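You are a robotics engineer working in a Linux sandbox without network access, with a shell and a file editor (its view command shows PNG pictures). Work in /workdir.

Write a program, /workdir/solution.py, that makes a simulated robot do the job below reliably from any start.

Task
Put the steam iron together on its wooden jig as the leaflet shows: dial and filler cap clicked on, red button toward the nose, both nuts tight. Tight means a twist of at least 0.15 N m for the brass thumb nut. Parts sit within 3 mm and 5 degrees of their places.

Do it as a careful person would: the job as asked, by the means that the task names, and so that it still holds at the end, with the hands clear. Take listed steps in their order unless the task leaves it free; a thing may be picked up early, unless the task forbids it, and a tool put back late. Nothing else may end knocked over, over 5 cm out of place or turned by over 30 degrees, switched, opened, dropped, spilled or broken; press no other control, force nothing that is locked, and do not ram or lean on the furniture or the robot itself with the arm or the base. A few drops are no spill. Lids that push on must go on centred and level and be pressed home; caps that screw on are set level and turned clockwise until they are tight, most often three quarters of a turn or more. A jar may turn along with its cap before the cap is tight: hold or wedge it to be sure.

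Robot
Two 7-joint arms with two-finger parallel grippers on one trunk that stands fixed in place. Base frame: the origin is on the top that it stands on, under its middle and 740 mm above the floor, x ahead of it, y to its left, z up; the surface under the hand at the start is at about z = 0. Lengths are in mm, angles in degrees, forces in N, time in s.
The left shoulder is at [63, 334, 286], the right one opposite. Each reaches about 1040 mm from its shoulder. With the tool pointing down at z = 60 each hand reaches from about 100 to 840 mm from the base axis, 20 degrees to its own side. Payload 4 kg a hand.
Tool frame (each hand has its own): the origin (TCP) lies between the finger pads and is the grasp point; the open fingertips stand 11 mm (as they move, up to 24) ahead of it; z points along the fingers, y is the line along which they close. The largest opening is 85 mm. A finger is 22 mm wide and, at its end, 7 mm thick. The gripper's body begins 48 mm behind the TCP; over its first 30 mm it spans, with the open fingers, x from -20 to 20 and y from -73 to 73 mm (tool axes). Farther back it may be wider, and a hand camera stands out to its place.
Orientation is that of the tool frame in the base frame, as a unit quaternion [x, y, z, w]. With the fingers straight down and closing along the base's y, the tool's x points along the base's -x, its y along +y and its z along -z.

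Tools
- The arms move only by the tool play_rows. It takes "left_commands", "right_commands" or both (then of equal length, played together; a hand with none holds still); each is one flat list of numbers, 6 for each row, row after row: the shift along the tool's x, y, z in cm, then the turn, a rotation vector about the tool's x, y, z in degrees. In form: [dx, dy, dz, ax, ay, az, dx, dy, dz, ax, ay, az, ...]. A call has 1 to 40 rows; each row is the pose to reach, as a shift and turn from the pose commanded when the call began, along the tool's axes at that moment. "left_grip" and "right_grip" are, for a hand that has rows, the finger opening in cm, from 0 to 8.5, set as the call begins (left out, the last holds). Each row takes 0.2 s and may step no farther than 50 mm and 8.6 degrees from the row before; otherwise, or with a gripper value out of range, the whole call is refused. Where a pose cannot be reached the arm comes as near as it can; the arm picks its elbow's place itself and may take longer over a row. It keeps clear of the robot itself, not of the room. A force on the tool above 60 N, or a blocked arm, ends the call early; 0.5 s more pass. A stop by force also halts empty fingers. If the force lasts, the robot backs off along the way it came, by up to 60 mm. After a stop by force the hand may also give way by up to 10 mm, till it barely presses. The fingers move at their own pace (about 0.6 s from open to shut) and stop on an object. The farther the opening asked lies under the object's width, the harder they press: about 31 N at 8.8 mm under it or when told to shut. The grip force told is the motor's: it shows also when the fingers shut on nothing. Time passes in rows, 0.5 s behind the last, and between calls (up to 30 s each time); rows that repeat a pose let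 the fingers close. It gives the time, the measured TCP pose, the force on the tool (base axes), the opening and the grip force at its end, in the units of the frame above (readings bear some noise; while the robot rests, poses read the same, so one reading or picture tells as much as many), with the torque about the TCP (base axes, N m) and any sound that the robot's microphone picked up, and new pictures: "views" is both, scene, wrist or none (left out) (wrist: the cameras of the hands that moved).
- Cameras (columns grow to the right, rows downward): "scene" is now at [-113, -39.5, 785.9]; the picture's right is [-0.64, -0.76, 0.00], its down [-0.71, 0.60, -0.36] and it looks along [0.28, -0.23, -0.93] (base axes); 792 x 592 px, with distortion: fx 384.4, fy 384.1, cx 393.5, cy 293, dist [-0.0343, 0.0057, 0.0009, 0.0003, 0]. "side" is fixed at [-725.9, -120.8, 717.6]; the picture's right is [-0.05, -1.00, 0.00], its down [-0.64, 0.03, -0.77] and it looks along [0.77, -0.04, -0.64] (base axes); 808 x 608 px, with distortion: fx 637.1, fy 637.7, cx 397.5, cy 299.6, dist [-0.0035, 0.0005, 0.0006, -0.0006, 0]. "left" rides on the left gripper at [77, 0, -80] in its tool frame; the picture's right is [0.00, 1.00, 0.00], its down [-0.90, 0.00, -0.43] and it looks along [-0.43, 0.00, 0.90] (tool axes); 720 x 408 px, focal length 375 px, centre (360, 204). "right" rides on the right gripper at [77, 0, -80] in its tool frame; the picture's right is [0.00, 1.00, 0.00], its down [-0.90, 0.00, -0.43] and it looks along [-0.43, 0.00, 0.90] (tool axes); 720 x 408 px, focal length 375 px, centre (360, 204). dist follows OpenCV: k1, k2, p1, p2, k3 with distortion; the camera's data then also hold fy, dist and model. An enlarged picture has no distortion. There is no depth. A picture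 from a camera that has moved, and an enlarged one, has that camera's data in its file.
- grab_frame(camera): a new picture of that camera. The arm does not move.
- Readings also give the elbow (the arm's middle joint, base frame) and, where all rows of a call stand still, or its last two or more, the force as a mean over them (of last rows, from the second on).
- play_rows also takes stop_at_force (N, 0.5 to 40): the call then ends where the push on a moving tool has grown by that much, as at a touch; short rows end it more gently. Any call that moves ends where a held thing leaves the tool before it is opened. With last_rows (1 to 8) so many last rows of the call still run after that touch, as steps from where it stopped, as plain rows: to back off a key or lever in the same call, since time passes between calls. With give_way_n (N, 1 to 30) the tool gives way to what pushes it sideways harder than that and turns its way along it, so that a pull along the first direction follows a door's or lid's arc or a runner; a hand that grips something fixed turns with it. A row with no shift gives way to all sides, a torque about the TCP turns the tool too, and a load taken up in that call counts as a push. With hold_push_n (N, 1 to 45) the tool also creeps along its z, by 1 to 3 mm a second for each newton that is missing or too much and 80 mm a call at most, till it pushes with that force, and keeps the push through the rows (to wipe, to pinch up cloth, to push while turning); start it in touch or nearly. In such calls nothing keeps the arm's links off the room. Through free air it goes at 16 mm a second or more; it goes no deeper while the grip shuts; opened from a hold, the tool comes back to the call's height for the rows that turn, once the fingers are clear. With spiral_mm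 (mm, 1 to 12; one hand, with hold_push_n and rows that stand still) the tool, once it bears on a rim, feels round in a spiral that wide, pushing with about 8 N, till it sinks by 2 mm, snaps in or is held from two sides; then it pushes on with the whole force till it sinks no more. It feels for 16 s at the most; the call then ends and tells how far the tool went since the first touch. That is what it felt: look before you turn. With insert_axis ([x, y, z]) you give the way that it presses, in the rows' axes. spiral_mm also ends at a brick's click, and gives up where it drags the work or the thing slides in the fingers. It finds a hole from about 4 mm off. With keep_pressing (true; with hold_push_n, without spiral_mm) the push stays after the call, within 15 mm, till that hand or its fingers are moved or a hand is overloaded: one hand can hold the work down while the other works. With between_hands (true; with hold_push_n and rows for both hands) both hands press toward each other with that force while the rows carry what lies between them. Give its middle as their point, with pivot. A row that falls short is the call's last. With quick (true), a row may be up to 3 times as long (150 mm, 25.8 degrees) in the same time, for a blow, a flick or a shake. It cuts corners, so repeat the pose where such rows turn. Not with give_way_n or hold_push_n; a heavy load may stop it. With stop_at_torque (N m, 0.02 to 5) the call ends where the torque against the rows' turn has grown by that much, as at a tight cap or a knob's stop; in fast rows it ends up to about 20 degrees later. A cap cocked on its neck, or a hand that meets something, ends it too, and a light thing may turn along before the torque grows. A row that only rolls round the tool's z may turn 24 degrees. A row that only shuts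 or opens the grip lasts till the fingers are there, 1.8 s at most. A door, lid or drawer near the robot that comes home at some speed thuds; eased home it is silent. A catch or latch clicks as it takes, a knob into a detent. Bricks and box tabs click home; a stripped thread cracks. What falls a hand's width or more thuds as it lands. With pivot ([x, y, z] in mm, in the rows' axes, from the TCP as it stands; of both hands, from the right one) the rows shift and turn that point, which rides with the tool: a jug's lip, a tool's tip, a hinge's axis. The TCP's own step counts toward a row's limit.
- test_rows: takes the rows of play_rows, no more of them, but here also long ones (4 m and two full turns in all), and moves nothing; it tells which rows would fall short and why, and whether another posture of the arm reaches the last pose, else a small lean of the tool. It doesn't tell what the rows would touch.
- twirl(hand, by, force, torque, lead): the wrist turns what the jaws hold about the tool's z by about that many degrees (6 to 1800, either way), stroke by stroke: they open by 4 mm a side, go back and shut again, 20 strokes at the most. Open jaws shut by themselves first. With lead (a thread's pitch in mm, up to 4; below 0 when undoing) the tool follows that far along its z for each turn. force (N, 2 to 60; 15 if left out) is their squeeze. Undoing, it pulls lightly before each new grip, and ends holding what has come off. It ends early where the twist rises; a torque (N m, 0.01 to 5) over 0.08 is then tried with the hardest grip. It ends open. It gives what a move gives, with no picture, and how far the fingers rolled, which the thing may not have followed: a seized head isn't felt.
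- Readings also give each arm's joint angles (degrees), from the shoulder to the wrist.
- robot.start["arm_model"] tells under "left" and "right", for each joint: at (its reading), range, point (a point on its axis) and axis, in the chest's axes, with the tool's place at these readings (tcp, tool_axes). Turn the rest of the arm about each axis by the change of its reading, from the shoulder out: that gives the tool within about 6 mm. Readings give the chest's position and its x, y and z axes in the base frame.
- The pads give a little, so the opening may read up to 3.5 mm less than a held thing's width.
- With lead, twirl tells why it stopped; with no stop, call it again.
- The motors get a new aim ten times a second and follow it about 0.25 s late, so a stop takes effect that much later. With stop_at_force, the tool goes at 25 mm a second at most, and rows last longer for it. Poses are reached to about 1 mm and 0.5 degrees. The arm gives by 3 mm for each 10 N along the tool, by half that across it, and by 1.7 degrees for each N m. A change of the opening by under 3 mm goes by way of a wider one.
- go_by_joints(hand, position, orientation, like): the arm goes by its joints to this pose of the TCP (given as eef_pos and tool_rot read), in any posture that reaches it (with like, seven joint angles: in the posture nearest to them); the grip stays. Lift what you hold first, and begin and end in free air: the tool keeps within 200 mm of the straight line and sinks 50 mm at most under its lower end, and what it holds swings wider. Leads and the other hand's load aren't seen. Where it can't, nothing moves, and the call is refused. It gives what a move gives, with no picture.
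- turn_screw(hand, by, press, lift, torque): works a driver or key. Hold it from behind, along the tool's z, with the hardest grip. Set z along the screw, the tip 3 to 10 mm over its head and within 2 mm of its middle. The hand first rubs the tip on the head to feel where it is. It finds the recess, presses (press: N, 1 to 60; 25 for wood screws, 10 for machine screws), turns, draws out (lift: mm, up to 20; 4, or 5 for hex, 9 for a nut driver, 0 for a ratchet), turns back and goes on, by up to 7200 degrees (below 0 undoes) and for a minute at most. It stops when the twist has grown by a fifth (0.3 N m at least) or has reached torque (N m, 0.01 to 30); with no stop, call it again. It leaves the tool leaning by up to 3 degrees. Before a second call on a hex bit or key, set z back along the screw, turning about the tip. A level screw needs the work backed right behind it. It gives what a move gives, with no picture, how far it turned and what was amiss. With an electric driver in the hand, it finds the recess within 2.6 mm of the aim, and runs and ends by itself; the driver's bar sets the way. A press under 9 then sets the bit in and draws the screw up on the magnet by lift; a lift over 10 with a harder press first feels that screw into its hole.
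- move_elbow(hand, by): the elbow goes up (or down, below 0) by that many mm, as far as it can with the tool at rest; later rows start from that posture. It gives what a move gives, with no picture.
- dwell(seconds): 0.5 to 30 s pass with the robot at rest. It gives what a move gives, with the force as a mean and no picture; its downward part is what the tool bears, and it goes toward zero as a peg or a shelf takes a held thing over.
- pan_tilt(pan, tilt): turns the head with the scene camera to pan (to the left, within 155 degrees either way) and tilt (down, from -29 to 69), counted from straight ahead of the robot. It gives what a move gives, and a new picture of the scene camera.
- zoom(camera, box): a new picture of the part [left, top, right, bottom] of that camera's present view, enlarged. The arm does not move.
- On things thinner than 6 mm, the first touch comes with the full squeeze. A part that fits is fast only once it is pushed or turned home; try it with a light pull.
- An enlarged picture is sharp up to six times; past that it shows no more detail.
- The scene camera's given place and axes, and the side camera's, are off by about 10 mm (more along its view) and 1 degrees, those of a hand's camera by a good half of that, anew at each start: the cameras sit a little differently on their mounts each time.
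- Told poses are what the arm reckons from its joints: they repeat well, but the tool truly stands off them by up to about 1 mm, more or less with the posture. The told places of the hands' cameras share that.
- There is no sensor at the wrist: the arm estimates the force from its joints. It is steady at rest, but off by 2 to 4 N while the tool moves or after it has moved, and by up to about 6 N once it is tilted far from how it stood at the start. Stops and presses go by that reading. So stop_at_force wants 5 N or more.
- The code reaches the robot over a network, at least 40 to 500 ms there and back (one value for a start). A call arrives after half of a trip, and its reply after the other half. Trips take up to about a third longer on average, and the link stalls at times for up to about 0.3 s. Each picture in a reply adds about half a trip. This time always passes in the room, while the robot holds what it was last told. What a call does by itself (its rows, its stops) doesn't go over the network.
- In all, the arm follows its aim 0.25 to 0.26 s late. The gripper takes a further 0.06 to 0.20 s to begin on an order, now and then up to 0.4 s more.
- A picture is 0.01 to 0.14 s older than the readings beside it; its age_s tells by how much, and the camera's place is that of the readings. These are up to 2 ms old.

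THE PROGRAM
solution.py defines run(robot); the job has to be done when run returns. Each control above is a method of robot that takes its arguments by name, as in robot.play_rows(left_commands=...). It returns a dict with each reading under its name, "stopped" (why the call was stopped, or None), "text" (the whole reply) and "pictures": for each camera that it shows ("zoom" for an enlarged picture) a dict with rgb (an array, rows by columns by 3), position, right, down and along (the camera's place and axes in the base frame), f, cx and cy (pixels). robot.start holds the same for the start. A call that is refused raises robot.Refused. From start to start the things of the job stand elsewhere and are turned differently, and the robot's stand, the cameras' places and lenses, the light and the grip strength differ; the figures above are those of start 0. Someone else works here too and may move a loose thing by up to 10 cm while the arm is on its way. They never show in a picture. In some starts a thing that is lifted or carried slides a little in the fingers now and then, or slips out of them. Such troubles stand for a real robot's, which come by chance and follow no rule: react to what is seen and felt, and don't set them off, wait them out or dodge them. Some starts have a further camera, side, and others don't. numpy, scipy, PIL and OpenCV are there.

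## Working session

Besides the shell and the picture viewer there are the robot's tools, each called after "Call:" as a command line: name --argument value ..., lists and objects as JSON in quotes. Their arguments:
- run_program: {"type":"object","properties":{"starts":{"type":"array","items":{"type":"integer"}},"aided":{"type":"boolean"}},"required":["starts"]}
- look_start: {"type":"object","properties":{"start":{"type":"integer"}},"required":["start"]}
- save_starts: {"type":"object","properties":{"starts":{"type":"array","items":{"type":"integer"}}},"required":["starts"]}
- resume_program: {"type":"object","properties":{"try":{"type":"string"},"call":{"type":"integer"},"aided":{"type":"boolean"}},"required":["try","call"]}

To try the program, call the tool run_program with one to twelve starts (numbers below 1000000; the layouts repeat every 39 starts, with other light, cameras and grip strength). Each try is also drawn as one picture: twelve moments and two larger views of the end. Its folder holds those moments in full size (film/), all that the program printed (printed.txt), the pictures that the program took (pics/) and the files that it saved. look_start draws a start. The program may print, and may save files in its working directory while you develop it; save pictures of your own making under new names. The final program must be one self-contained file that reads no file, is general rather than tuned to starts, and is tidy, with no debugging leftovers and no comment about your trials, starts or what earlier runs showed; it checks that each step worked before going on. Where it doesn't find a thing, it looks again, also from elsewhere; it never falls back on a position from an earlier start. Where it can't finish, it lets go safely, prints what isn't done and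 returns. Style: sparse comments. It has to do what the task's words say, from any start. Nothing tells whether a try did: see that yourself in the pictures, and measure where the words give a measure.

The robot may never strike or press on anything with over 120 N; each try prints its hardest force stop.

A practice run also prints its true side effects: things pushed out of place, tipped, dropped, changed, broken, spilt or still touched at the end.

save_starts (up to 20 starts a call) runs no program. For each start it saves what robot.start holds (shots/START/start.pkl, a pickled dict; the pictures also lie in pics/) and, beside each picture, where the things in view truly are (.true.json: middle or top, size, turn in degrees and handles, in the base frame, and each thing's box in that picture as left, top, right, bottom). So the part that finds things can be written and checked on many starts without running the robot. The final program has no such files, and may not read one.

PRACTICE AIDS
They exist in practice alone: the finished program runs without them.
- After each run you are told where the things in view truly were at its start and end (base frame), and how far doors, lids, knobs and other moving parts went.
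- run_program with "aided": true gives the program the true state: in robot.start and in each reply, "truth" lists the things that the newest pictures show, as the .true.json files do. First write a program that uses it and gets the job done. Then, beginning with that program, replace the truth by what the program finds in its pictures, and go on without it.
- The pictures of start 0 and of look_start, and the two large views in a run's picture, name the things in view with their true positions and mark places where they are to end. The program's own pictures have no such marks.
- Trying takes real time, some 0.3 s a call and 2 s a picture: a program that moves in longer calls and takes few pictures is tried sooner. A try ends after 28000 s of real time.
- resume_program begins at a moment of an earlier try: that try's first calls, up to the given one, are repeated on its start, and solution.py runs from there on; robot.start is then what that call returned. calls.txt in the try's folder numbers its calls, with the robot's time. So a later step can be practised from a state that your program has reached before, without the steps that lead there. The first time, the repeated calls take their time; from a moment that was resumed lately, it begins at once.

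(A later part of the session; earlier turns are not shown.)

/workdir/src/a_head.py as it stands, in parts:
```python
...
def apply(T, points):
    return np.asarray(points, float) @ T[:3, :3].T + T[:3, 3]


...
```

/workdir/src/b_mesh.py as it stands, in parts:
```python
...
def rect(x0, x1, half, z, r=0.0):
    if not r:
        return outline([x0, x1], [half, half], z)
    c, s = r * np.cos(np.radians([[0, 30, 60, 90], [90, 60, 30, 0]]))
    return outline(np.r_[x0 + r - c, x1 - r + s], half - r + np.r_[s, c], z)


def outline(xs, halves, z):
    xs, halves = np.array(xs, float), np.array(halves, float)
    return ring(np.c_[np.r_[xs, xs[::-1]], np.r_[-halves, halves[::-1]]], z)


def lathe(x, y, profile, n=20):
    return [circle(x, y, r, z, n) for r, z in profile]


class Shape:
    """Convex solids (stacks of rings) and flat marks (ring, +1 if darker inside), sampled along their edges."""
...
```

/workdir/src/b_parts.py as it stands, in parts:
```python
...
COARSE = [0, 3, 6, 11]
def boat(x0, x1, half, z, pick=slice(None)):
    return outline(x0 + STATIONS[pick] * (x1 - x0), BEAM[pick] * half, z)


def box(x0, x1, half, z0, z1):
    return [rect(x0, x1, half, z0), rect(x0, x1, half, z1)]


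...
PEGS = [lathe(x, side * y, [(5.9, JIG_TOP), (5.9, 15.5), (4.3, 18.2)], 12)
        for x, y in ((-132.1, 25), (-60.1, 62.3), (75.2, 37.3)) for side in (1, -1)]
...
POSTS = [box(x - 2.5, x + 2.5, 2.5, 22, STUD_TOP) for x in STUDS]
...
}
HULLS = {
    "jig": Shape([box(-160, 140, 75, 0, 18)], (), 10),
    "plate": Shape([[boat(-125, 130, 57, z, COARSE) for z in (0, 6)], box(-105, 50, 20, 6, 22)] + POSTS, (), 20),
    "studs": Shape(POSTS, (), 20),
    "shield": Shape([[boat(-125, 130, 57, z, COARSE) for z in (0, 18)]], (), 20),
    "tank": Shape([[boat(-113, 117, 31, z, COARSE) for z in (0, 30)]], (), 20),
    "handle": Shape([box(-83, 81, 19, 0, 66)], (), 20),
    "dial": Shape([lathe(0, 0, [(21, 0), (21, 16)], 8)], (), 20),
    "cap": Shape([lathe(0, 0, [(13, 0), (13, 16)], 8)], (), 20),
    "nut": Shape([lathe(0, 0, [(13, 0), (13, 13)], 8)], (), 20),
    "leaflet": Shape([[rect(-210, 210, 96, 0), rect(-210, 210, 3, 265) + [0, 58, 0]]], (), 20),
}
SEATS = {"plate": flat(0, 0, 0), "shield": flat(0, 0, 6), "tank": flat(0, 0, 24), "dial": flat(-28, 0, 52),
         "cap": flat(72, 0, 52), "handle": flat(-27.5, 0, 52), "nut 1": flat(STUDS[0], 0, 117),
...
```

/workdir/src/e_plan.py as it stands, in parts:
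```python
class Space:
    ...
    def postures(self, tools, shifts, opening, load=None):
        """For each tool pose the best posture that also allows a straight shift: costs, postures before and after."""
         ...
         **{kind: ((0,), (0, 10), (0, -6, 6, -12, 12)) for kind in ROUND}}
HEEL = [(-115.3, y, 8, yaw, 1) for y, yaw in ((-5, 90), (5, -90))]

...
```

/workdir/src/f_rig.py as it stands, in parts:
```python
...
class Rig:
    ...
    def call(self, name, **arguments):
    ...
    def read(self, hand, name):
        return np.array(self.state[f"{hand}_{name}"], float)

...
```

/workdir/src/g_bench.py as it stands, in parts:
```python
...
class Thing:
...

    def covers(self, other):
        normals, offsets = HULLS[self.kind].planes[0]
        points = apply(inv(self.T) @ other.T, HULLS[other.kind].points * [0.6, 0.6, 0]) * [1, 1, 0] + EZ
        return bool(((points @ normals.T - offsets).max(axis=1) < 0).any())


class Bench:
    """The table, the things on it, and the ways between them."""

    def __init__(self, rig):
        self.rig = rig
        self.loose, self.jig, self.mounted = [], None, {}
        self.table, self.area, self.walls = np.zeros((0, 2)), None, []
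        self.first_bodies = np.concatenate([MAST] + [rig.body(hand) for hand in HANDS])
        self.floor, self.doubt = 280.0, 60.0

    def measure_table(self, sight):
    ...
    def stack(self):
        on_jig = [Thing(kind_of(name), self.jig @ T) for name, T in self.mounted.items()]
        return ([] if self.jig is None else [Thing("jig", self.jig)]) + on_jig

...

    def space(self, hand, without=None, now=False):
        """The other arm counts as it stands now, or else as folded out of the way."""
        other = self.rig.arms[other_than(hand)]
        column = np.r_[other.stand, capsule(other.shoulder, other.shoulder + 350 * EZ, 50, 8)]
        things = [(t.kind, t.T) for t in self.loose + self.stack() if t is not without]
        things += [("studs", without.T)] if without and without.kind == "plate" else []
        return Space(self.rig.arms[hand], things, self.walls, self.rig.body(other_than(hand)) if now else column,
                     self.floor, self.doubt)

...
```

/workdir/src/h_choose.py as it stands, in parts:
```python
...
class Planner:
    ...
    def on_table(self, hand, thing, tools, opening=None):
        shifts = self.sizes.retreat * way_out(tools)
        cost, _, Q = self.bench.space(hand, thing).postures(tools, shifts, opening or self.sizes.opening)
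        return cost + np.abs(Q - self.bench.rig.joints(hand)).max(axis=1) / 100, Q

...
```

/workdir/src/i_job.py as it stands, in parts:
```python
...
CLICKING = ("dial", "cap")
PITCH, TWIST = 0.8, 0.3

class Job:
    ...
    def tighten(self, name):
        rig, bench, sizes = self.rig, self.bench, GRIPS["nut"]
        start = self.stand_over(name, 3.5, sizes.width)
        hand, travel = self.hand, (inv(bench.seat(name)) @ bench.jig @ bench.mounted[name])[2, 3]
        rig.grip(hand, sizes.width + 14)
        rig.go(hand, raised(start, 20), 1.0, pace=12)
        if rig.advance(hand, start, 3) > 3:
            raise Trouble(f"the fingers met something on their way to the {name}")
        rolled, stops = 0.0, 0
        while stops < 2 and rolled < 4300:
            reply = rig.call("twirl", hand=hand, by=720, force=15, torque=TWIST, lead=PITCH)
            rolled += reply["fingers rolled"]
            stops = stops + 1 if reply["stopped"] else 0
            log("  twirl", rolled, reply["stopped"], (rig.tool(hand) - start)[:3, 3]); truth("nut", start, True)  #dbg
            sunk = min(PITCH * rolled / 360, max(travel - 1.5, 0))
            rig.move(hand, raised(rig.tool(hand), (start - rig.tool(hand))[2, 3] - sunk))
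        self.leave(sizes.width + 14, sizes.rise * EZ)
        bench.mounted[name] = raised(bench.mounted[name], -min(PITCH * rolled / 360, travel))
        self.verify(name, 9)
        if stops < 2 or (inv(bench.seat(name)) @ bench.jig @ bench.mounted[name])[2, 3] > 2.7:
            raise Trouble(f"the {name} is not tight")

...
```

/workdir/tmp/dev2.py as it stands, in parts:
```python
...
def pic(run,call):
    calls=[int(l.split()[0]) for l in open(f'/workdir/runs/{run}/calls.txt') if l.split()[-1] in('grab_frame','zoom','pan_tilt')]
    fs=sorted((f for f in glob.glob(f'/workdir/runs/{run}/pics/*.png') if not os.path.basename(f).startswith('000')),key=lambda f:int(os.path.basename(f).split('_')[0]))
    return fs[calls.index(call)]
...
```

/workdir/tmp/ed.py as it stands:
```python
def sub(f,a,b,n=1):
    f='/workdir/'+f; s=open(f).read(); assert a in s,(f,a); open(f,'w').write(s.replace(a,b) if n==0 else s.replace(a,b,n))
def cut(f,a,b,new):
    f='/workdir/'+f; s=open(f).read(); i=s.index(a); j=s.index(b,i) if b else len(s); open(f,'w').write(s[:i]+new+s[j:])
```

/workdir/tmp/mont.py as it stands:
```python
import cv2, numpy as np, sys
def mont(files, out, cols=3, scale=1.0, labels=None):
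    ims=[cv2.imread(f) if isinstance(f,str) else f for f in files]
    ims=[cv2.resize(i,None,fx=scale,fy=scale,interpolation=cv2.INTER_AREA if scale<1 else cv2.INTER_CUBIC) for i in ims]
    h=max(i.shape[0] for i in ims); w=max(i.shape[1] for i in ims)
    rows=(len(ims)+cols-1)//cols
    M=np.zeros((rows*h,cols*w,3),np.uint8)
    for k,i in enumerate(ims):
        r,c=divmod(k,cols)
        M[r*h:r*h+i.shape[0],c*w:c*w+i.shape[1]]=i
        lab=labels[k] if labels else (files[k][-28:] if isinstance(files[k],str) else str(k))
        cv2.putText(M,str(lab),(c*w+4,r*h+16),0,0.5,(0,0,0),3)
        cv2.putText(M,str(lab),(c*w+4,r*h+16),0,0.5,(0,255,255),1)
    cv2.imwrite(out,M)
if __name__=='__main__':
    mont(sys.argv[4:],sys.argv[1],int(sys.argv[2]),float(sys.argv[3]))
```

```bash
cd /workdir && grep -n "" runs/013_start5/log.txt | sed -n '/step shield/,$p' | cut -c1-230 | head -50
```

```text
39:[86] KEEP step shield
40:[86] plan shield tow right 19.5 [  1.  67.   0.  24. -19.  71.  71.] [-110.    0.    0.]
41:[93] note right ca(358,98|0.95) di(383,28|0.84) ha(753,99,-31|0.60) le(628,302,-5|0.53) nu(533,-159|0.70) nu(496,160|0.70) sh(912,-161,-85|0.82) ta(190,116,162|0.60) 
42:[93] plan shield tow right 23.4 [ 23.  58.  -1.  50.  18.  38. -29.] [-51.96 -30.     0.  ]
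43:[96] note right ca(358,98|0.91) di(383,28|0.81) ha(753,99,-31|0.59) le(628,302,-5|0.53) nu(533,-159|0.68) nu(496,160|0.68) sh(912,-161,-85|0.85) ta(190,116,162|0.59) 
44:[96] plan shield tow right 22.4 [ 23.  58.  -1.  51.  18.  38. -29.] [-51.96 -30.     0.  ]
45:[99]   close look [ 0.52 -0.14] 0.96
46:      TRUE [912.0, -159.0] -84.0 0 [0.0, 18.0] est [ 911.7  -161.22    0.  ] -84.6 0.0
47:Setback: the fingers did not shut on the shield as they should.
48:[105] KEEP step shield
49:[105] plan shield tow right 22.4 [ 23.  58.  -1.  51.  18.  38. -29.] [-51.96 -30.     0.  ]
50:[109] note right ca(358,98|0.86) di(383,28|0.78) ha(753,99,-31|0.58) le(628,302,-5|0.53) nu(533,-159|0.67) nu(496,160|0.66) sh(979,-181,-85|0.90) ta(190,116,162|0.58) 
51:[109] plan shield tow right 10.8 [ 22.  61.   2.  55.  32.  21. -43.] [-199.19 -115.      0.  ]
52:[112] note right ca(358,98|0.83) di(383,28|0.75) ha(753,99,-31|0.57) le(628,302,-5|0.53) nu(533,-159|0.65) nu(496,160|0.65) sh(979,-181,-85|0.86) ta(190,116,162|0.57) 
53:[112] plan shield tow right 10.7 [ 22.  61.   2.  55.  32.  21. -43.] [-199.19 -115.      0.  ]
54:[115]   close look [ 0.05 -0.12] 1.0
55:      TRUE [979.0, -179.0] -85.0 0 [0.0, 18.0] est [ 978.89 -181.1     0.  ] -85.1 0.0
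56:Setback: the fingers met something on their way to the shield.
57:[118] KEEP step shield
58:[118] plan shield tow right 10.7 [ 22.  61.   2.  55.  32.  21. -43.] [-199.19 -115.      0.  ]
59:[121] note right ca(358,98|0.80) di(383,28|0.72) ha(753,99,-31|0.56) le(628,302,-5|0.52) nu(533,-159|0.63) nu(496,160|0.63) sh(977,-182,-83|0.86) ta(190,116,162|0.56) 
60:[121] plan shield tow right 10.7 [ 21.  59.   1.  58.  31.  18. -40.] [-199.19 -115.      0.  ]
61:[124]   close look [-0.02 -0.09] 1.0
62:      TRUE [977.0, -180.0] -83.0 0 [0.0, 18.0] est [ 976.71 -181.86    0.  ] -83.1 0.0
63:[127]  > play_rows {'stop_at_force': 7} t 240.7 [939.1 -67.6  34.6] F [-2.3  0.   2.8] w 62.6 0.1 | row 9: FORCE;  |  / row 9: FORCE; 
64:Setback: the fingers met something on their way to the shield.
65:[129] KEEP step shield
66:[129] plan shield tow right 10.7 [ 21.  59.   1.  58.  31.  18. -40.] [-199.19 -115.      0.  ]
67:[132] note right ca(358,98|0.77) di(383,28|0.70) ha(753,99,-31|0.56) le(628,302,-5|0.52) nu(533,-159|0.62) nu(496,160|0.62) sh(974,-182,-81|0.84) ta(190,116,162|0.56) 
68:[132] plan shield tow right 10.7 [ 20.  58.   1.  61.  29.  16. -36.] [-199.19 -115.      0.  ]
69:[135]   close look [0.51 0.05] 1.0
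70:      TRUE [975.0, -181.0] -81.0 0 [0.0, 18.0] est [ 974.5  -182.99    0.  ] -81.3 0.0
71:[137]  > play_rows {'stop_at_force': 7} t 258.9 [934.7 -69.7  33.8] F [-2.8 -0.2  4.7] w 62.6 0.0 | row 9: FORCE;  |  / row 9: FORCE; 
72:Setback: the fingers met something on their way to the shield.
73:[138] KEEP step shield
74:[138] plan shield tow right 24.6 [ 20.  58.   1.  61.  29.  16. -36.] [-147.22  -85.      0.  ]
75:[141] note right ca(358,98|0.74) di(383,28|0.68) ha(753,99,-31|0.55) le(628,302,-5|0.52) nu(533,-159|0.61) nu(496,160|0.61) sh(974,-183,-81|0.86) ta(190,116,162|0.55) 
76:[141] plan shield tow right 10.7 [ 20.  58.   1.  61.  29.  15. -35.] [-199.19 -115.      0.  ]
77:[144]   close look [0.33 0.11] 1.0
78:      TRUE [974.0, -181.0] -81.0 0 [0.0, 18.0] est [ 973.88 -183.05    0.  ] -80.7 0.0
79:[146]  > play_rows {'stop_at_force': 7} t 275.6 [932.2 -69.5  34. ] F [-2.7 -1.3  2.2] w 62.6 0.0 | row 10: FORCE;  |  / row 10: FORCE; 
80:Setback: the fingers met something on their way to the shield.
81:Not done: shield, tank, dial, cap, handle, nut 1, nut 2.
```

```bash
cd /workdir && ls runs/013_start5/film runs/013_start3/film | tr '\n' ' '; sed -n 97,130p runs/013_start5/calls.txt | tr '\n' ';'; python - <<'E'
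exec(open('tmp/dev2.py').read())
import subprocess
fs=['runs/013_start5/d099_close.jpg','runs/013_start5/d124_close.jpg',pic('013_start3',122)]+sorted(glob.glob('runs/013_start3/film/*'))[-1:]
ims=[cv2.resize(cv2.imread(f),(800,480)) for f in fs]
cv2.imwrite('tmp/m.png',np.vstack([np.hstack(ims[:2]),np.hstack(ims[2:])]))
E
```

```text
runs/013_start3/film: 00_0s.png 01_14s.png 02_55s.png 03_84s.png 04_99s.png 05_145s.png 06_185s.png 07_241s.png 08_281s.png 09_335s.png 10_418s.png 11_461s.png  runs/013_start5/film: 00_0s.png 01_14s.png 02_27s.png 03_52s.png 04_69s.png 05_84s.png 06_102s.png 07_135s.png 08_163s.png 09_202s.png 10_238s.png 11_287s.png 97 185.5 s play_rows;98 189.6 s play_rows;99 189.8 s grab_frame;100 191.7 s play_rows;101 194.2 s play_rows;102 195.9 s play_rows;103 197.1 s dwell;104 198.6 s play_rows;105 202.0 s play_rows;106 205.4 s play_rows;107 206.7 s go_by_joints;108 207.9 s dwell;109 208.1 s grab_frame;110 210.6 s go_by_joints;111 211.8 s dwell;112 212.0 s grab_frame;113 213.8 s play_rows;114 217.9 s play_rows;115 218.3 s grab_frame;116 220.1 s play_rows;117 222.7 s play_rows;118 226.0 s play_rows;119 227.7 s go_by_joints;120 228.9 s dwell;121 229.2 s grab_frame;122 230.8 s play_rows;123 235.0 s play_rows;124 235.2 s grab_frame;125 237.0 s play_rows;126 238.1 s play_rows;127 240.7 s play_rows;128 242.0 s play_rows;129 245.3 s play_rows;130 246.8 s go_by_joints;
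```

View /workdir/tmp/m.png

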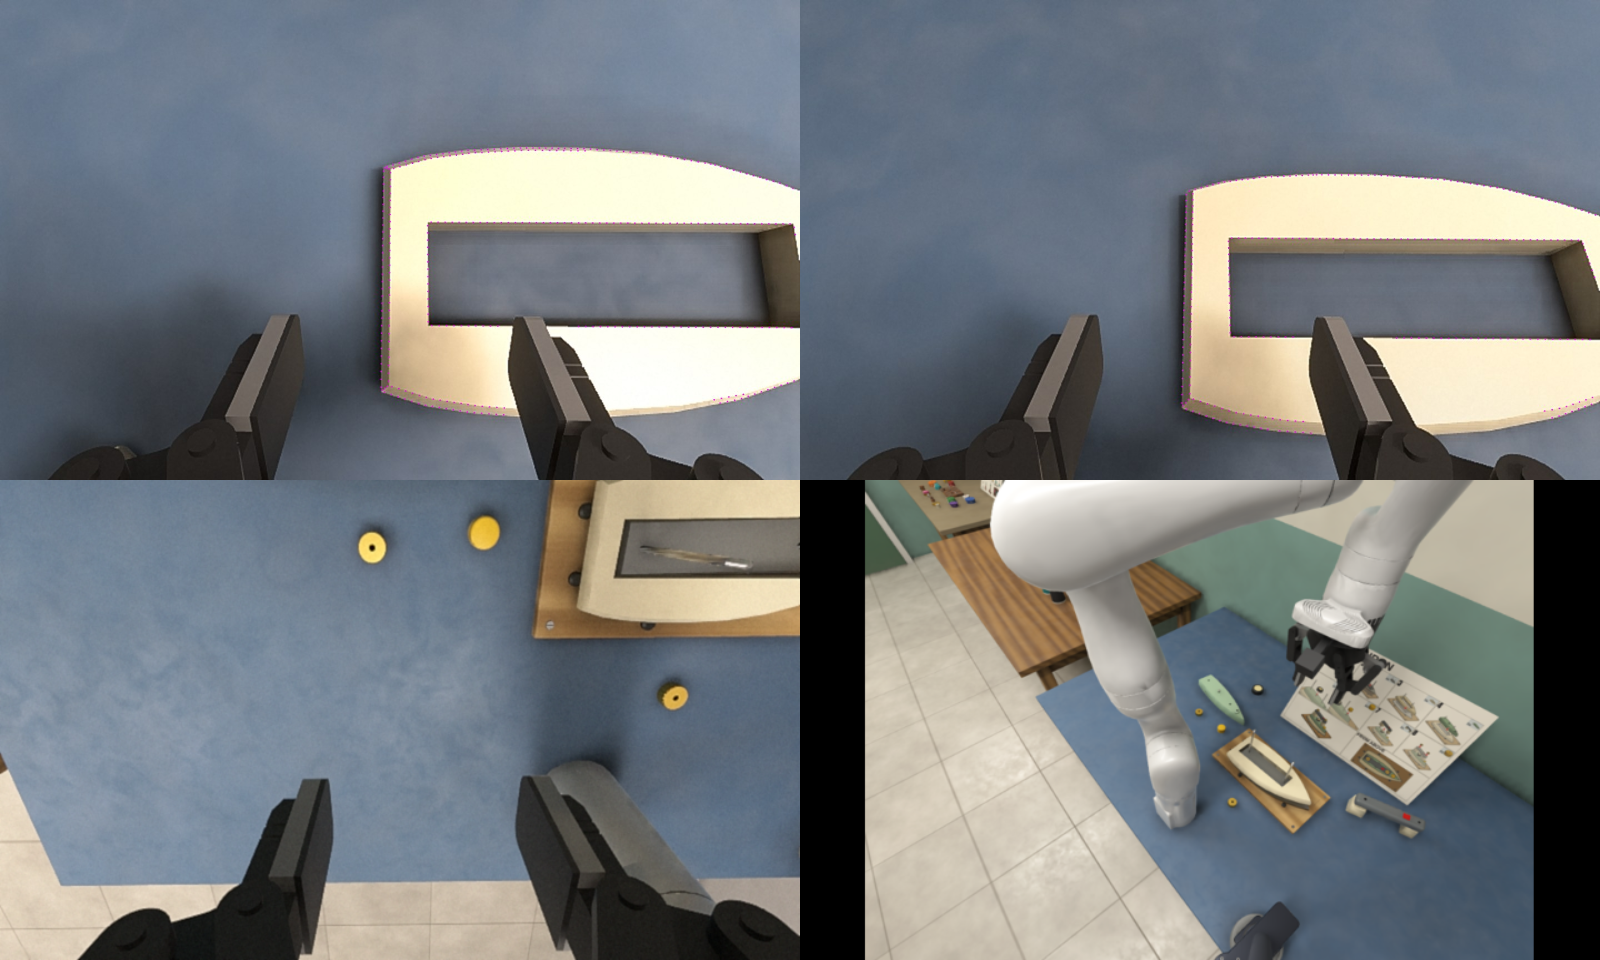

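```bash
cd /workdir && for s in 28 21; do grep -E "stage|verify|heard|twirl |KEEP step|lay down|plan .* (tow|lay)" runs/013_start$s/log.txt | grep -v "> twirl" | sed -E 's/play_rows.*heard/heard/; s/ +/ /g' | cut -c1-78 | tr '\n' ';' | cut -c1-3900; echo; echo; done
```

```text
[63] KEEP step plate;[80] > heard: thud / row 10: the held thing left the tool; the commanded pose ;[82] KEEP step plate;[126] stage 0 0.0 [-0.04 -0. 0.5 ] [-0.07 0.2 -0.03] [ 0.8 -2.2 -5.1];[129] verify plate 0.87 [0.36 0.17 1.54] 0.08 -0.16;[129] KEEP step shield;[157] stage 10 0.0 [ 0.43 0.11 10.19] [ 0.18 -0.31 -0.03] [-0.6 -1.9 -1. ];[160] verify shield 0.85 [ 0.34 -0.17 0.22] 0.21 -0.16;[160] KEEP step tank;[191] stage 112.5 0.0 [ 0.31 0.22 112.72] [-0.14 -0.03 0.24] [-0.3 -0.2 0.1];[193] stage 106 1.3 [ -0.11 -0.31 105.9 ] [ 0.09 0.18 -0.04] [ 0.4 -0.2 -0.5];[195] stage 95.5 0.0 [-0.36 0.77 95.35] [ 0.1 0.22 -0.06] [0. 0. 0.6];[197] stage 90 1.3 [ 0.3 -0.61 89.65] [ 0.11 0.15 -0.01] [ 0.1 -0.1 0.8];[199] stage 68 0.0 [ 0.02 0.27 68.3 ] [-0.26 -0.28 -0.02] [ 0.3 -0.3 0.6];[201] stage 38 0.0 [ 0.44 -0.21 37.87] [ 0.12 0.04 -0.01] [-1. 0. 0.3];[203] stage 7 0.0 [0.54 0.43 6.45] [ 0.13 0.31 -0.01] [-0.6 0.2 -0.4];[205] stage 0 0.0 [-0.32 0.19 -0.88] [-0.06 0.13 0.07] [-0.5 0.2 4.9];[208] verify tank 0.79 [-0.98 0. -0.68] 0.33 -0.01;[208] KEEP step dial;[236] > heard: snap;[238] stage 1 0.0 [ 0.26 -0.48 0.66] [ 0.4 0.12 105.16] [-0.5 -1.7 0.1];[242] verify dial 0.91 [ 0.25 -0.08 1.77] 1.15 0.03;[242] KEEP step cap;[267] stage 2 0.0 [-0.05 -0.36 1.62] [-0.51 -0.47 60.12] [-0.6 -1.7 1.9];[268] > heard: snap / row 10: FORCE; ;[271] verify cap 0.88 [-0.57 0.16 -1.26] 0.07 -0.03;[271] KEEP step handle;[311] stage 84.5 0.0 [ 0.35 0.12 84.58] [0.04 0.39 0. ] [-0.2 -1.6 -1.4];[313] stage 78 1.3 [ 0.03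 0.04 77.99] [-0.06 -0.29 -0.08] [-0.7 -1.6 -0.7];[315] stage 67.5 0.0 [ 0.09 -0.19 68.09] [-0.06 0.1 -0.08] [ 0. -3.1 -0.7];[317] stage 62 1.3 [ 0.13 -0.53 61.89] [-0.04 0.14 -0.1 ] [-1.2 -2.4 0.3];[319] stage 38 0.0 [-0.26 0.4 37.64] [0.28 0.21 0.24] [ 1.4 -2.5 -0.4];[321] stage 7 0.0 [-1.64 0.68 7.59] [0.12 0.73 0.15] [-0.5 -3.7 -0.9];[323] stage 0 0.0 [-0.77 -0.08 0.37] [-0.19 0.1 -0.23] [-0.8 -2.1 1.3];[326] verify handle 0.88 [0.08 0.13 0.34] 0.9 -0.31;[326] KEEP step nut 1;[350] stage 21 0.0 [ 0.02 -0.52 20.76] [ -0.15 0.2 120.01] [-0.9 -1.1 -0.1];[353] stage 7 0.0 [-0.11 0.6 7.08] [ -0.19 0.2 120.01] [-0.9 -1.4 0.6];[356] verify nut 1 0.96 [-0.49 0.02 4.79] 1.12 -0.04;[363] twirl 720.0 None [ 0.45 0.13 -1.37];[365] twirl 1440.0 None [ 0.15 -0.07 -3.17];[367] twirl 2160.0 None [-0.05 -0.27 -5.27];[369] twirl 2428.0 the twist at the wrist rose to the torque asked for [ 0.05 ;[371] twirl 2791.0 the twist at the wrist rose to the torque asked for [ 0.85 ;[375] verify nut 1 0.95 [ 0.07 -0.31 0.27] 1.34 0.09;[375] KEEP step nut 2;[400] stage 21 0.0 [ 0.36 0.05 21.48] [ 0.33 -0.22 89.77] [-1.2 -1. 0. ];[404] stage 7 0.0 [ 0.01 -0.7 6.74] [-0.12 0.3 89.75] [-0.3 -0.9 -0.5];[407] verify nut 2 0.94 [-0.04 -0.3 4.9 ] 0.88 0.11;[414] twirl 720.0 None [-0.11 -0.43 -1.06];[416] twirl 1440.0 None [ 0.99 -0.73 -3.86];[418] twirl 2160.0 None [-1.01 -0.63 -4.36];[420] twirl 2450.0 the twist at the wrist rose to the torque asked for [-0.11 ;[422] twirl 2553.0 the twist at the wrist rose to the torque asked for [-0.21 ;[426] verify nut 2 0.95 [ 0.33 -0.78 -1.29] 0.99 0.12;


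[54] KEEP step plate;[82] stage 0 0.0 [0.43 0.14 0.67] [-0.05 0.26 0.11] [ 0.5 -0.2 -3.5];[85] verify plate 0.83 [0.64 0.72 1.33] 0.05 0.14;[85] KEEP step shield;[85] plan shield lay right 20.2 [ 24. 70. 0. 34. 49. 60. -81.] None;[89] plan shield tow right 7.2 [ 13. 61. -1. 46. 23. 43. -38.] [-147.22 -85. 0;[93] plan shield tow right 6.8 [ 13. 61. -1. 45. 23. 43. -38.] [-147.22 -85. 0;[131] stage 10 0.0 [ 0.13 0.15 10.19] [0.16 0.06 0.19] [-1.1 1. -0.4];[134] verify shield 0.86 [-0.21 0.42 -0.17] 0.55 0.19;[134] KEEP step tank;[165] stage 112.5 0.0 [ 0.17 0.02 112.42] [-0.14 0.16 -0.26] [ 0.3 -0.5 -0.6];[167] stage 106 1.3 [ -0.07 -0.1 106.32] [-0.1 -0.31 -0.21] [ 1.2 -0.3 -1.2];[169] stage 95.5 0.0 [ 0.59 0.14 95.47] [-0.12 -0.27 0.3 ] [ 1.2 -1.9 -1.1];[171] stage 90 1.3 [-0.64 0.28 89.8 ] [ 0.18 0.34 -0.02] [ 1. 0.4 -1. ];[173] stage 68 0.0 [-0.47 0.02 67.88] [0.17 0.34 0.01] [ 1.1 0.1 -2.6];[175] stage 38 0.0 [ 0.57 -0.05 37.92] [-0.27 -0.23 0. ] [ 2.3 -0.2 -1.4];[177] stage 7 0.0 [ 0.43 -0.02 7.42] [ 0.23 -0.08 0.01] [ 1. 0.6 -1.6];[179] stage 0 0.0 [ 0.5 -0.11 -0.98] [-0.13 -0.02 0.06] [-0.1 0.1 3.3];[182] verify tank 0.77 [ 0.13 -0.55 -0.32] 0.53 -0.1;[182] KEEP step dial;[211] stage 1 0.0 [-0.33 0.34 1.35] [ -0. 0.03 -14.86] [-1.9 0.2 2.5];[212] > heard: snap / row 14: FORCE; ;[215] verify dial 0.95 [-0.21 0.17 1.51] 1.9 -0.13;[215] KEEP step cap;[243] stage 2 0.0 [0.45 0.51 2.33] [ 1.09 -0.57 -75.23] [-1.7 -0.2 2. ];[244] > heard: snap / row 15: FORCE; ;[247] verify cap 0.98 [-0.39 -0.35 -0.57] 0.32 -0.07;[247] KEEP step handle;[247] plan handle tow left 15.5 [15. 56. -0. 54. -0. 28. 91.] [-115. -199.19 0;[254] plan handle tow left 13.8 [14. 56. -0. 55. -2. 28. 93.] [-110. 0. 0.];[266] plan handle lay right 19.2 [ 11. 67. -0. 34. -48. 63. 80.] None;[273] plan handle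 lay right 18.4 [ 11. 67. -0. 34. -48. 64. 80.] None;[284] lay down [ 74.4 174.05] 0;[331] stage 84.5 0.0 [-0.23 0.54 83.67] [0.26 0.49 0.05] [ 0.5 -0.3 1.2];[333] stage 78 1.3 [ 1.14 0.59 78.72] [-0.2 -0.52 0.05] [-3.1 0.1 0.5];[335] stage 67.5 0.0 [-0.69 -0.04 67.32] [0.25 0.04 0.07] [-0.1 0.9 0.5];[337] stage 62 1.3 [-0.36 0.33 61.65] [-0.24 0.63 0.06] [ 0.4 -1.1 -1.4];[339] stage 38 0.0 [ 0.56 0.4 38.67] [ 0.25 -0.42 0.08] [-1.5 -1.4 1.8];[341] stage 7 0.0 [-0.1 -0.95 6.97] [-0.26 -0.11 0.06] [-0.6 0.5 1. ];[343] stage 0 0.0 [-0.12 0.05 -0.24] [ 0.12 -0.1 -0.41] [-1.2 1. 3.9];[346] verify handle 0.92 [-0.09 0.42 -1.45] 0.42 -0.45;[346] KEEP step nut 1;[372] stage 21 0.0 [-0.11 0.01 20.34] [ -0.31 0.26 -15.01] [-2.2 0.3 1.2];[375] stage 7 0.0 [-0. -0. 7.37] [ -0.27 0.32 -15. ] [-1.5 -0.8 2.5];[378] verify nut 1 0.89 [ 0.22 -0.12 4.87] 1.35 -0.1;[385] twirl 720.0 None [-0.5 0.25 -2.15];[387] twirl 1440.0 None [-1.4 -0.15 -2.65];[389] twirl 2160.0 None [-0.8 -0.75 -3.75];[391] twirl 2758.0 None [-0.5 -1.05 -2.65];[393] twirl 3028.0 the twist at the wrist rose to the torque asked for [-0. -0;[395] twirl 3139.0 the twist at the wrist rose to the torque asked for [-0.1 0;[399] verify nut 1 0.78 [0.2 0.81 0.43] 0.9 -0.21;[399] KEEP step nut 2;[427] stage 21 0.0 [-0.13 0.03 20.71] [ 0.24 0.08 -30.21] [ 0.7 -0.8 -0.1];[430] stage 7 0.0 [ 0.06 -0.15 6.63] [ -0.34 0.12 -30.22] [0. 0.2 0.4];[433] verify nut 2 0.82 [ 0.2 -0.27 5.16] 0.82 0.02;[443] twirl 720.0 None [ 0.32 1.11 -1.71];[445] twirl 1440.0 None [ 0.12 1.41 -1.61];[447] twirl 2160.0 None [ 0.32 1.01 -3.81];[449] twirl 2880.0 None [ 0.52 -0.59 -4.11];[451] twirl 3511.0 None [ 0.42 0.11 -3.21];[453] twirl 4052.0 None [ 0.32 0.81 -4.31];[455] twirl 4204.0 the twist at the wrist rose to the torque asked for [-0.08 ;[457]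 twirl 4241.0 the twist at the wrist rose to the torque asked for [ 0.22 ;[461] verify nut 2 0.97 [-0.1 -0.29 -0.52] 1.19 0.16;
```

```bash
cd /workdir && sed -n '/KEEP step nut 1/,$p' runs/013_start21/log.txt | grep -E -A1 "twirl" | grep -v "^--" | cut -c1-420 | sed -E 's/est \[.*//' | tail -32; sed -n '/KEEP step nut 1/,$p' runs/013_start28/log.txt | grep -E "> twirl" | cut -c70-420 | head -2
```

```text
[385]   twirl 720.0 None [-0.5   0.25 -2.15]
      TRUE [520.0, -40.0] -104.0 0 [133.0, 146.0] 
[387]   twirl 1440.0 None [-1.4  -0.15 -2.65]
      TRUE [520.0, -40.0] -98.0 0 [131.0, 144.0] 
[389]   twirl 2160.0 None [-0.8  -0.75 -3.75]
      TRUE [520.0, -40.0] -88.0 0 [130.0, 143.0] 
[391]   twirl 2758.0 None [-0.5  -1.05 -2.65]
      TRUE [519.0, -40.0] -159.0 0 [130.0, 143.0] 
[393]  > twirl {'hand': 'right', 'by': 720, 'force': 15, 'torque': 0.3, 'lead': 0.8} t 954.1 [520.4 -40.6 159.3] F [ 1.3  0.7 -0.7] w 36.4 0.1 | the twist at the wrist rose to the torque asked for | fingers rolled: 270.0 / strokes: 6 / stopped: the twist at the wrist rose to the torque asked for
[393]   twirl 3028.0 the twist at the wrist rose to the torque asked for [-0.   -0.75 -3.45]
      TRUE [520.0, -41.0] -161.0 0 [130.0, 143.0] 
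[395]  > twirl {'hand': 'right', 'by': 720, 'force': 15, 'torque': 0.3, 'lead': 0.8} t 975.5 [520.3 -39.8 159.4] F [-0.2  1.5  0.8] w 36.0 0.0 | the twist at the wrist rose to the torque asked for | fingers rolled: 111.0 / strokes: 3 / stopped: the twist at the wrist rose to the torque asked for
[395]   twirl 3139.0 the twist at the wrist rose to the torque asked for [-0.1   0.05 -3.35]
      TRUE [520.0, -40.0] -162.0 0 [130.0, 143.0] 
[443]   twirl 720.0 None [ 0.32  1.11 -1.71]
      TRUE [645.0, -40.0] -24.0 0 [133.0, 146.0] 
[445]   twirl 1440.0 None [ 0.12  1.41 -1.61]
      TRUE [645.0, -40.0] -25.0 0 [131.0, 144.0] 
[447]   twirl 2160.0 None [ 0.32  1.01 -3.81]
      TRUE [645.0, -40.0] -24.0 0 [130.0, 143.0] 
[449]   twirl 2880.0 None [ 0.52 -0.59 -4.11]
      TRUE [645.0, -41.0] -102.0 0 [130.0, 143.0] 
[451]   twirl 3511.0 None [ 0.42  0.11 -3.21]
      TRUE [645.0, -41.0] -105.0 0 [130.0, 143.0] 
[453]   twirl 4052.0 None [ 0.32  0.81 -4.31]
      TRUE [645.0, -41.0] -107.0 0 [130.0, 143.0] 
[455]  > twirl {'hand': 'right', 'by': 720, 'force': 15, 'torque': 0.3, 'lead': 0.8} t 1434.5 [644.3 -40.  158.5] F [0.6 2.  0.4] w 35.2 0.0 | the twist at the wrist rose to the torque asked for | fingers rolled: 152.0 / strokes: 3 / stopped: the twist at the wrist rose to the torque asked for
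[455]   twirl 4204.0 the twist at the wrist rose to the torque asked for [-0.08  1.01 -4.81]
      TRUE [645.0, -41.0] -108.0 0 [130.0, 143.0] 
[457]  > twirl {'hand': 'right', 'by': 720, 'force': 15, 'torque': 0.3, 'lead': 0.8} t 1461.2 [644.6 -40.6 159.1] F [-1.   0.2 -1.3] w 36.0 0.0 | the twist at the wrist rose to the torque asked for | fingers rolled: 37.0 / strokes: 3 / stopped: the twist at the wrist rose to the torque asked for
[457]   twirl 4241.0 the twist at the wrist rose to the torque asked for [ 0.22  0.41 -4.21]
      TRUE [645.0, -40.0] -108.0 0 [130.0, 143.0] 
3, 'lead': 0.8} t 824.0 [ 310.1 -169.   158.6] F [ 0.  -1.3  0.9] w 35.3 0.0 | the twist at the wrist rose to the torque asked for | fingers rolled: 268.0 / strokes: 4 / stopped: the twist at the wrist rose to the torque asked for
3, 'lead': 0.8} t 884.7 [ 310.9 -169.1  157.3] F [-0.3 -1.   1.3] w 34.9 0.0 | the twist at the wrist rose to the torque asked for | fingers rolled: 363.0 / strokes: 8 / stopped: the twist at the wrist rose to the torque asked for
```

```bash
cd /workdir && cat > tmp/e.py <<'E'
exec(open('tmp/ed.py').read())
cut('src/b_parts.py','HULLS = {','SEATS =','''HULLS = {
    "jig": Shape([box(-160, 140, 75, 0, 14)] + [lathe(*peg[0].mean(axis=0)[:2], [(8, 12), (8, 18)], 4) for peg in PEGS], (), 10),
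    "plate": Shape([[boat(-125, 130, 57, z, COARSE) for z in (0, 6)], box(-105, 50, 20, 6, 22)] + POSTS, (), 20),
    "shield": Shape([[r + [0, y, 0] for r in box(-125, 50, 17.2, 0, 18)] for y in (37.8, -37.8)]
                    + [box(-125, -105.5, 46, 0, 18), [outline([50, 127], [46, 5], z) for z in (0, 18)]], (), 20),
    "tank": Shape([[boat(-113, 117, 31, z, COARSE) for z in (0, 29)], box(-32, -24, 4, 28, 37), box(64, 80, 8, 28, 35)], (), 20),
    "handle": Shape([box(-82, 79, 15, 41, 66), box(-85, -41, 20, 0, 41), box(47, 81, 14, 0, 41)], (), 20),
    "dial": Shape([lathe(0, 0, [(21, 0), (21, 16)], 8)], (), 20),
    "cap": Shape([lathe(0, 0, [(13, 0), (13, 16)], 8)], (), 20),
    "nut": Shape([lathe(0, 0, [(13, 0), (13, 13)], 8)], (), 20),
    "leaflet": Shape([[rect(-210, 210, 96, 0), rect(-210, 210, 3, 265) + [0, 58, 0]]], (), 20),
}
''')
cut('src/g_bench.py','    def covers(self, other):','\n\nclass Bench','''    def covers(self, other):
        outer = cv2.convexHull(apply(self.T, HULLS[self.kind].points)[:, :2].astype(np.float32))
        inner = apply(other.T, HULLS[other.kind].points[::3] * [0.6, 0.6, 1])[:, :2]
        return any(cv2.pointPolygonTest(outer, point.tolist(), False) > 0 for point in inner)
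''')
sub('src/g_bench.py','''        things += [("studs", without.T)] if without and without.kind == "plate" else []
''','')
sub('src/g_bench.py','''    def space(self, hand, without=None, now=False):''','''    def space(self, hand, without=None, now=False, extra=()):''')
sub('src/g_bench.py','''for t in self.loose + self.stack() if t is not without]
''','''for t in self.loose + self.stack() if t is not without] + list(extra)
''')
sub('src/h_choose.py','''        cost, _, Q = self.bench.space(hand, thing).postures(tools, shifts, opening or self.sizes.opening)
''','''        space = self.bench.space(hand, thing, extra=[(thing.kind, thing.T)])
        cost, _, Q = space.postures(tools, shifts, opening or self.sizes.opening)
''')
sub('src/e_plan.py','''HEEL = [(-115.3, y, 8, yaw, 1) for y, yaw in ((-5, 90), (5, -90))]''','''HEEL = [(-115.3, y, 8, yaw, 1) for y in (-5, 5) for yaw in (90, -90)]''')
sub('src/i_job.py','PITCH, TWIST = 0.8, 0.3','PITCH, TWIST = 0.8, 0.25')
sub('src/i_job.py','''        while stops < 2 and rolled < 4300:
            reply = rig.call("twirl", hand=hand, by=720, force=15, torque=TWIST, lead=PITCH)
''','''        while stops < 2 and rolled < 6000:
            reply = rig.call("twirl", hand=hand, by=720, force=15 if rolled < 2000 else 60, torque=TWIST, lead=PITCH)
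''')
E
python tmp/e.py; cat tmp/t9.py; cat tmp/t9.sh
```

```text
exec(open('/workdir/tmp/dev2.py').read())
class Fake:
    class Refused(Exception): pass
    def __init__(s,i): s.start=start(i)
def mk(i):
    s,arms,things,J,walls=room(i)
    rig=Rig(Fake(i)); b=Bench(rig); rig.calibrated=set(HANDS); b.floor=0; b.doubt=10
    b.jig=J; b.loose=[Thing(k,T) for k,T in things]
    b.table=np.array([apply(J,(x,y,0))[:2] for x in np.linspace(-710,690,40) for y in np.linspace(-370,480,30)])
    class S: table_points=lambda s:np.zeros((0,2))
    b.measure_table(S())
    return rig,b
if __name__=='__main__':
  for i in map(int,sys.argv[1:]) if len(sys.argv)>1 else range(39):
    rig,b=mk(i); t0=time.time(); out=[]
    for name in SEATS:
        o=''
        try:
            P=Planner(b,name)
            for it in range(4):
                p=P.best(); o+=f'{p.purpose[0] if p.purpose!="seat" else ""}{p.hand[0].upper()}{p.cost:.0f}'
                if p.purpose=='seat': break
                if p.purpose=='tow': p.thing.T=shifted(p.thing.T,p.shift); o+=f'[{lean_of(p.grip@np.diag([1,-1,-1,1])):.0f}]>'
                else:
                    b.loose.remove(p.thing); T,q=P.resting_place(p.hand,inv(p.grip)); b.loose.append(Thing(P.kind,T)); o+='>'
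            b.loose.remove(p.thing)
        except Trouble as e:
            o+='FAIL '+str(e); t=[t for t in b.loose if t.kind==kind_of(name)]
            if t: o+=f'@{t[0].T[:2,3]}{yaw_of(t[0].T):.0f}'; b.loose.remove(t[0])
        b.mounted[name]=inv(b.jig)@b.seat(name); out.append(name[:2]+':'+o)
    print(i,' '.join(out),f'{time.time()-t0:.0f}s',flush=True)
cd /workdir; export OMP_NUM_THREADS=1; (python tmp/t9.py $(seq 0 2 38) > tmp/a.txt 2>&1 &  python tmp/t9.py $(seq 1 2 38) > tmp/b.txt 2>&1; wait); cat tmp/a.txt tmp/b.txt | sort -n | python -c "
import sys,re
for l in sys.stdin:
    w=l.split(); r=[x for x in w[1:] if not re.fullmatch(r'\w\w:[LR]\d|\ds',x)]
    if r: print(w[0],*r,end=' | ')"
```

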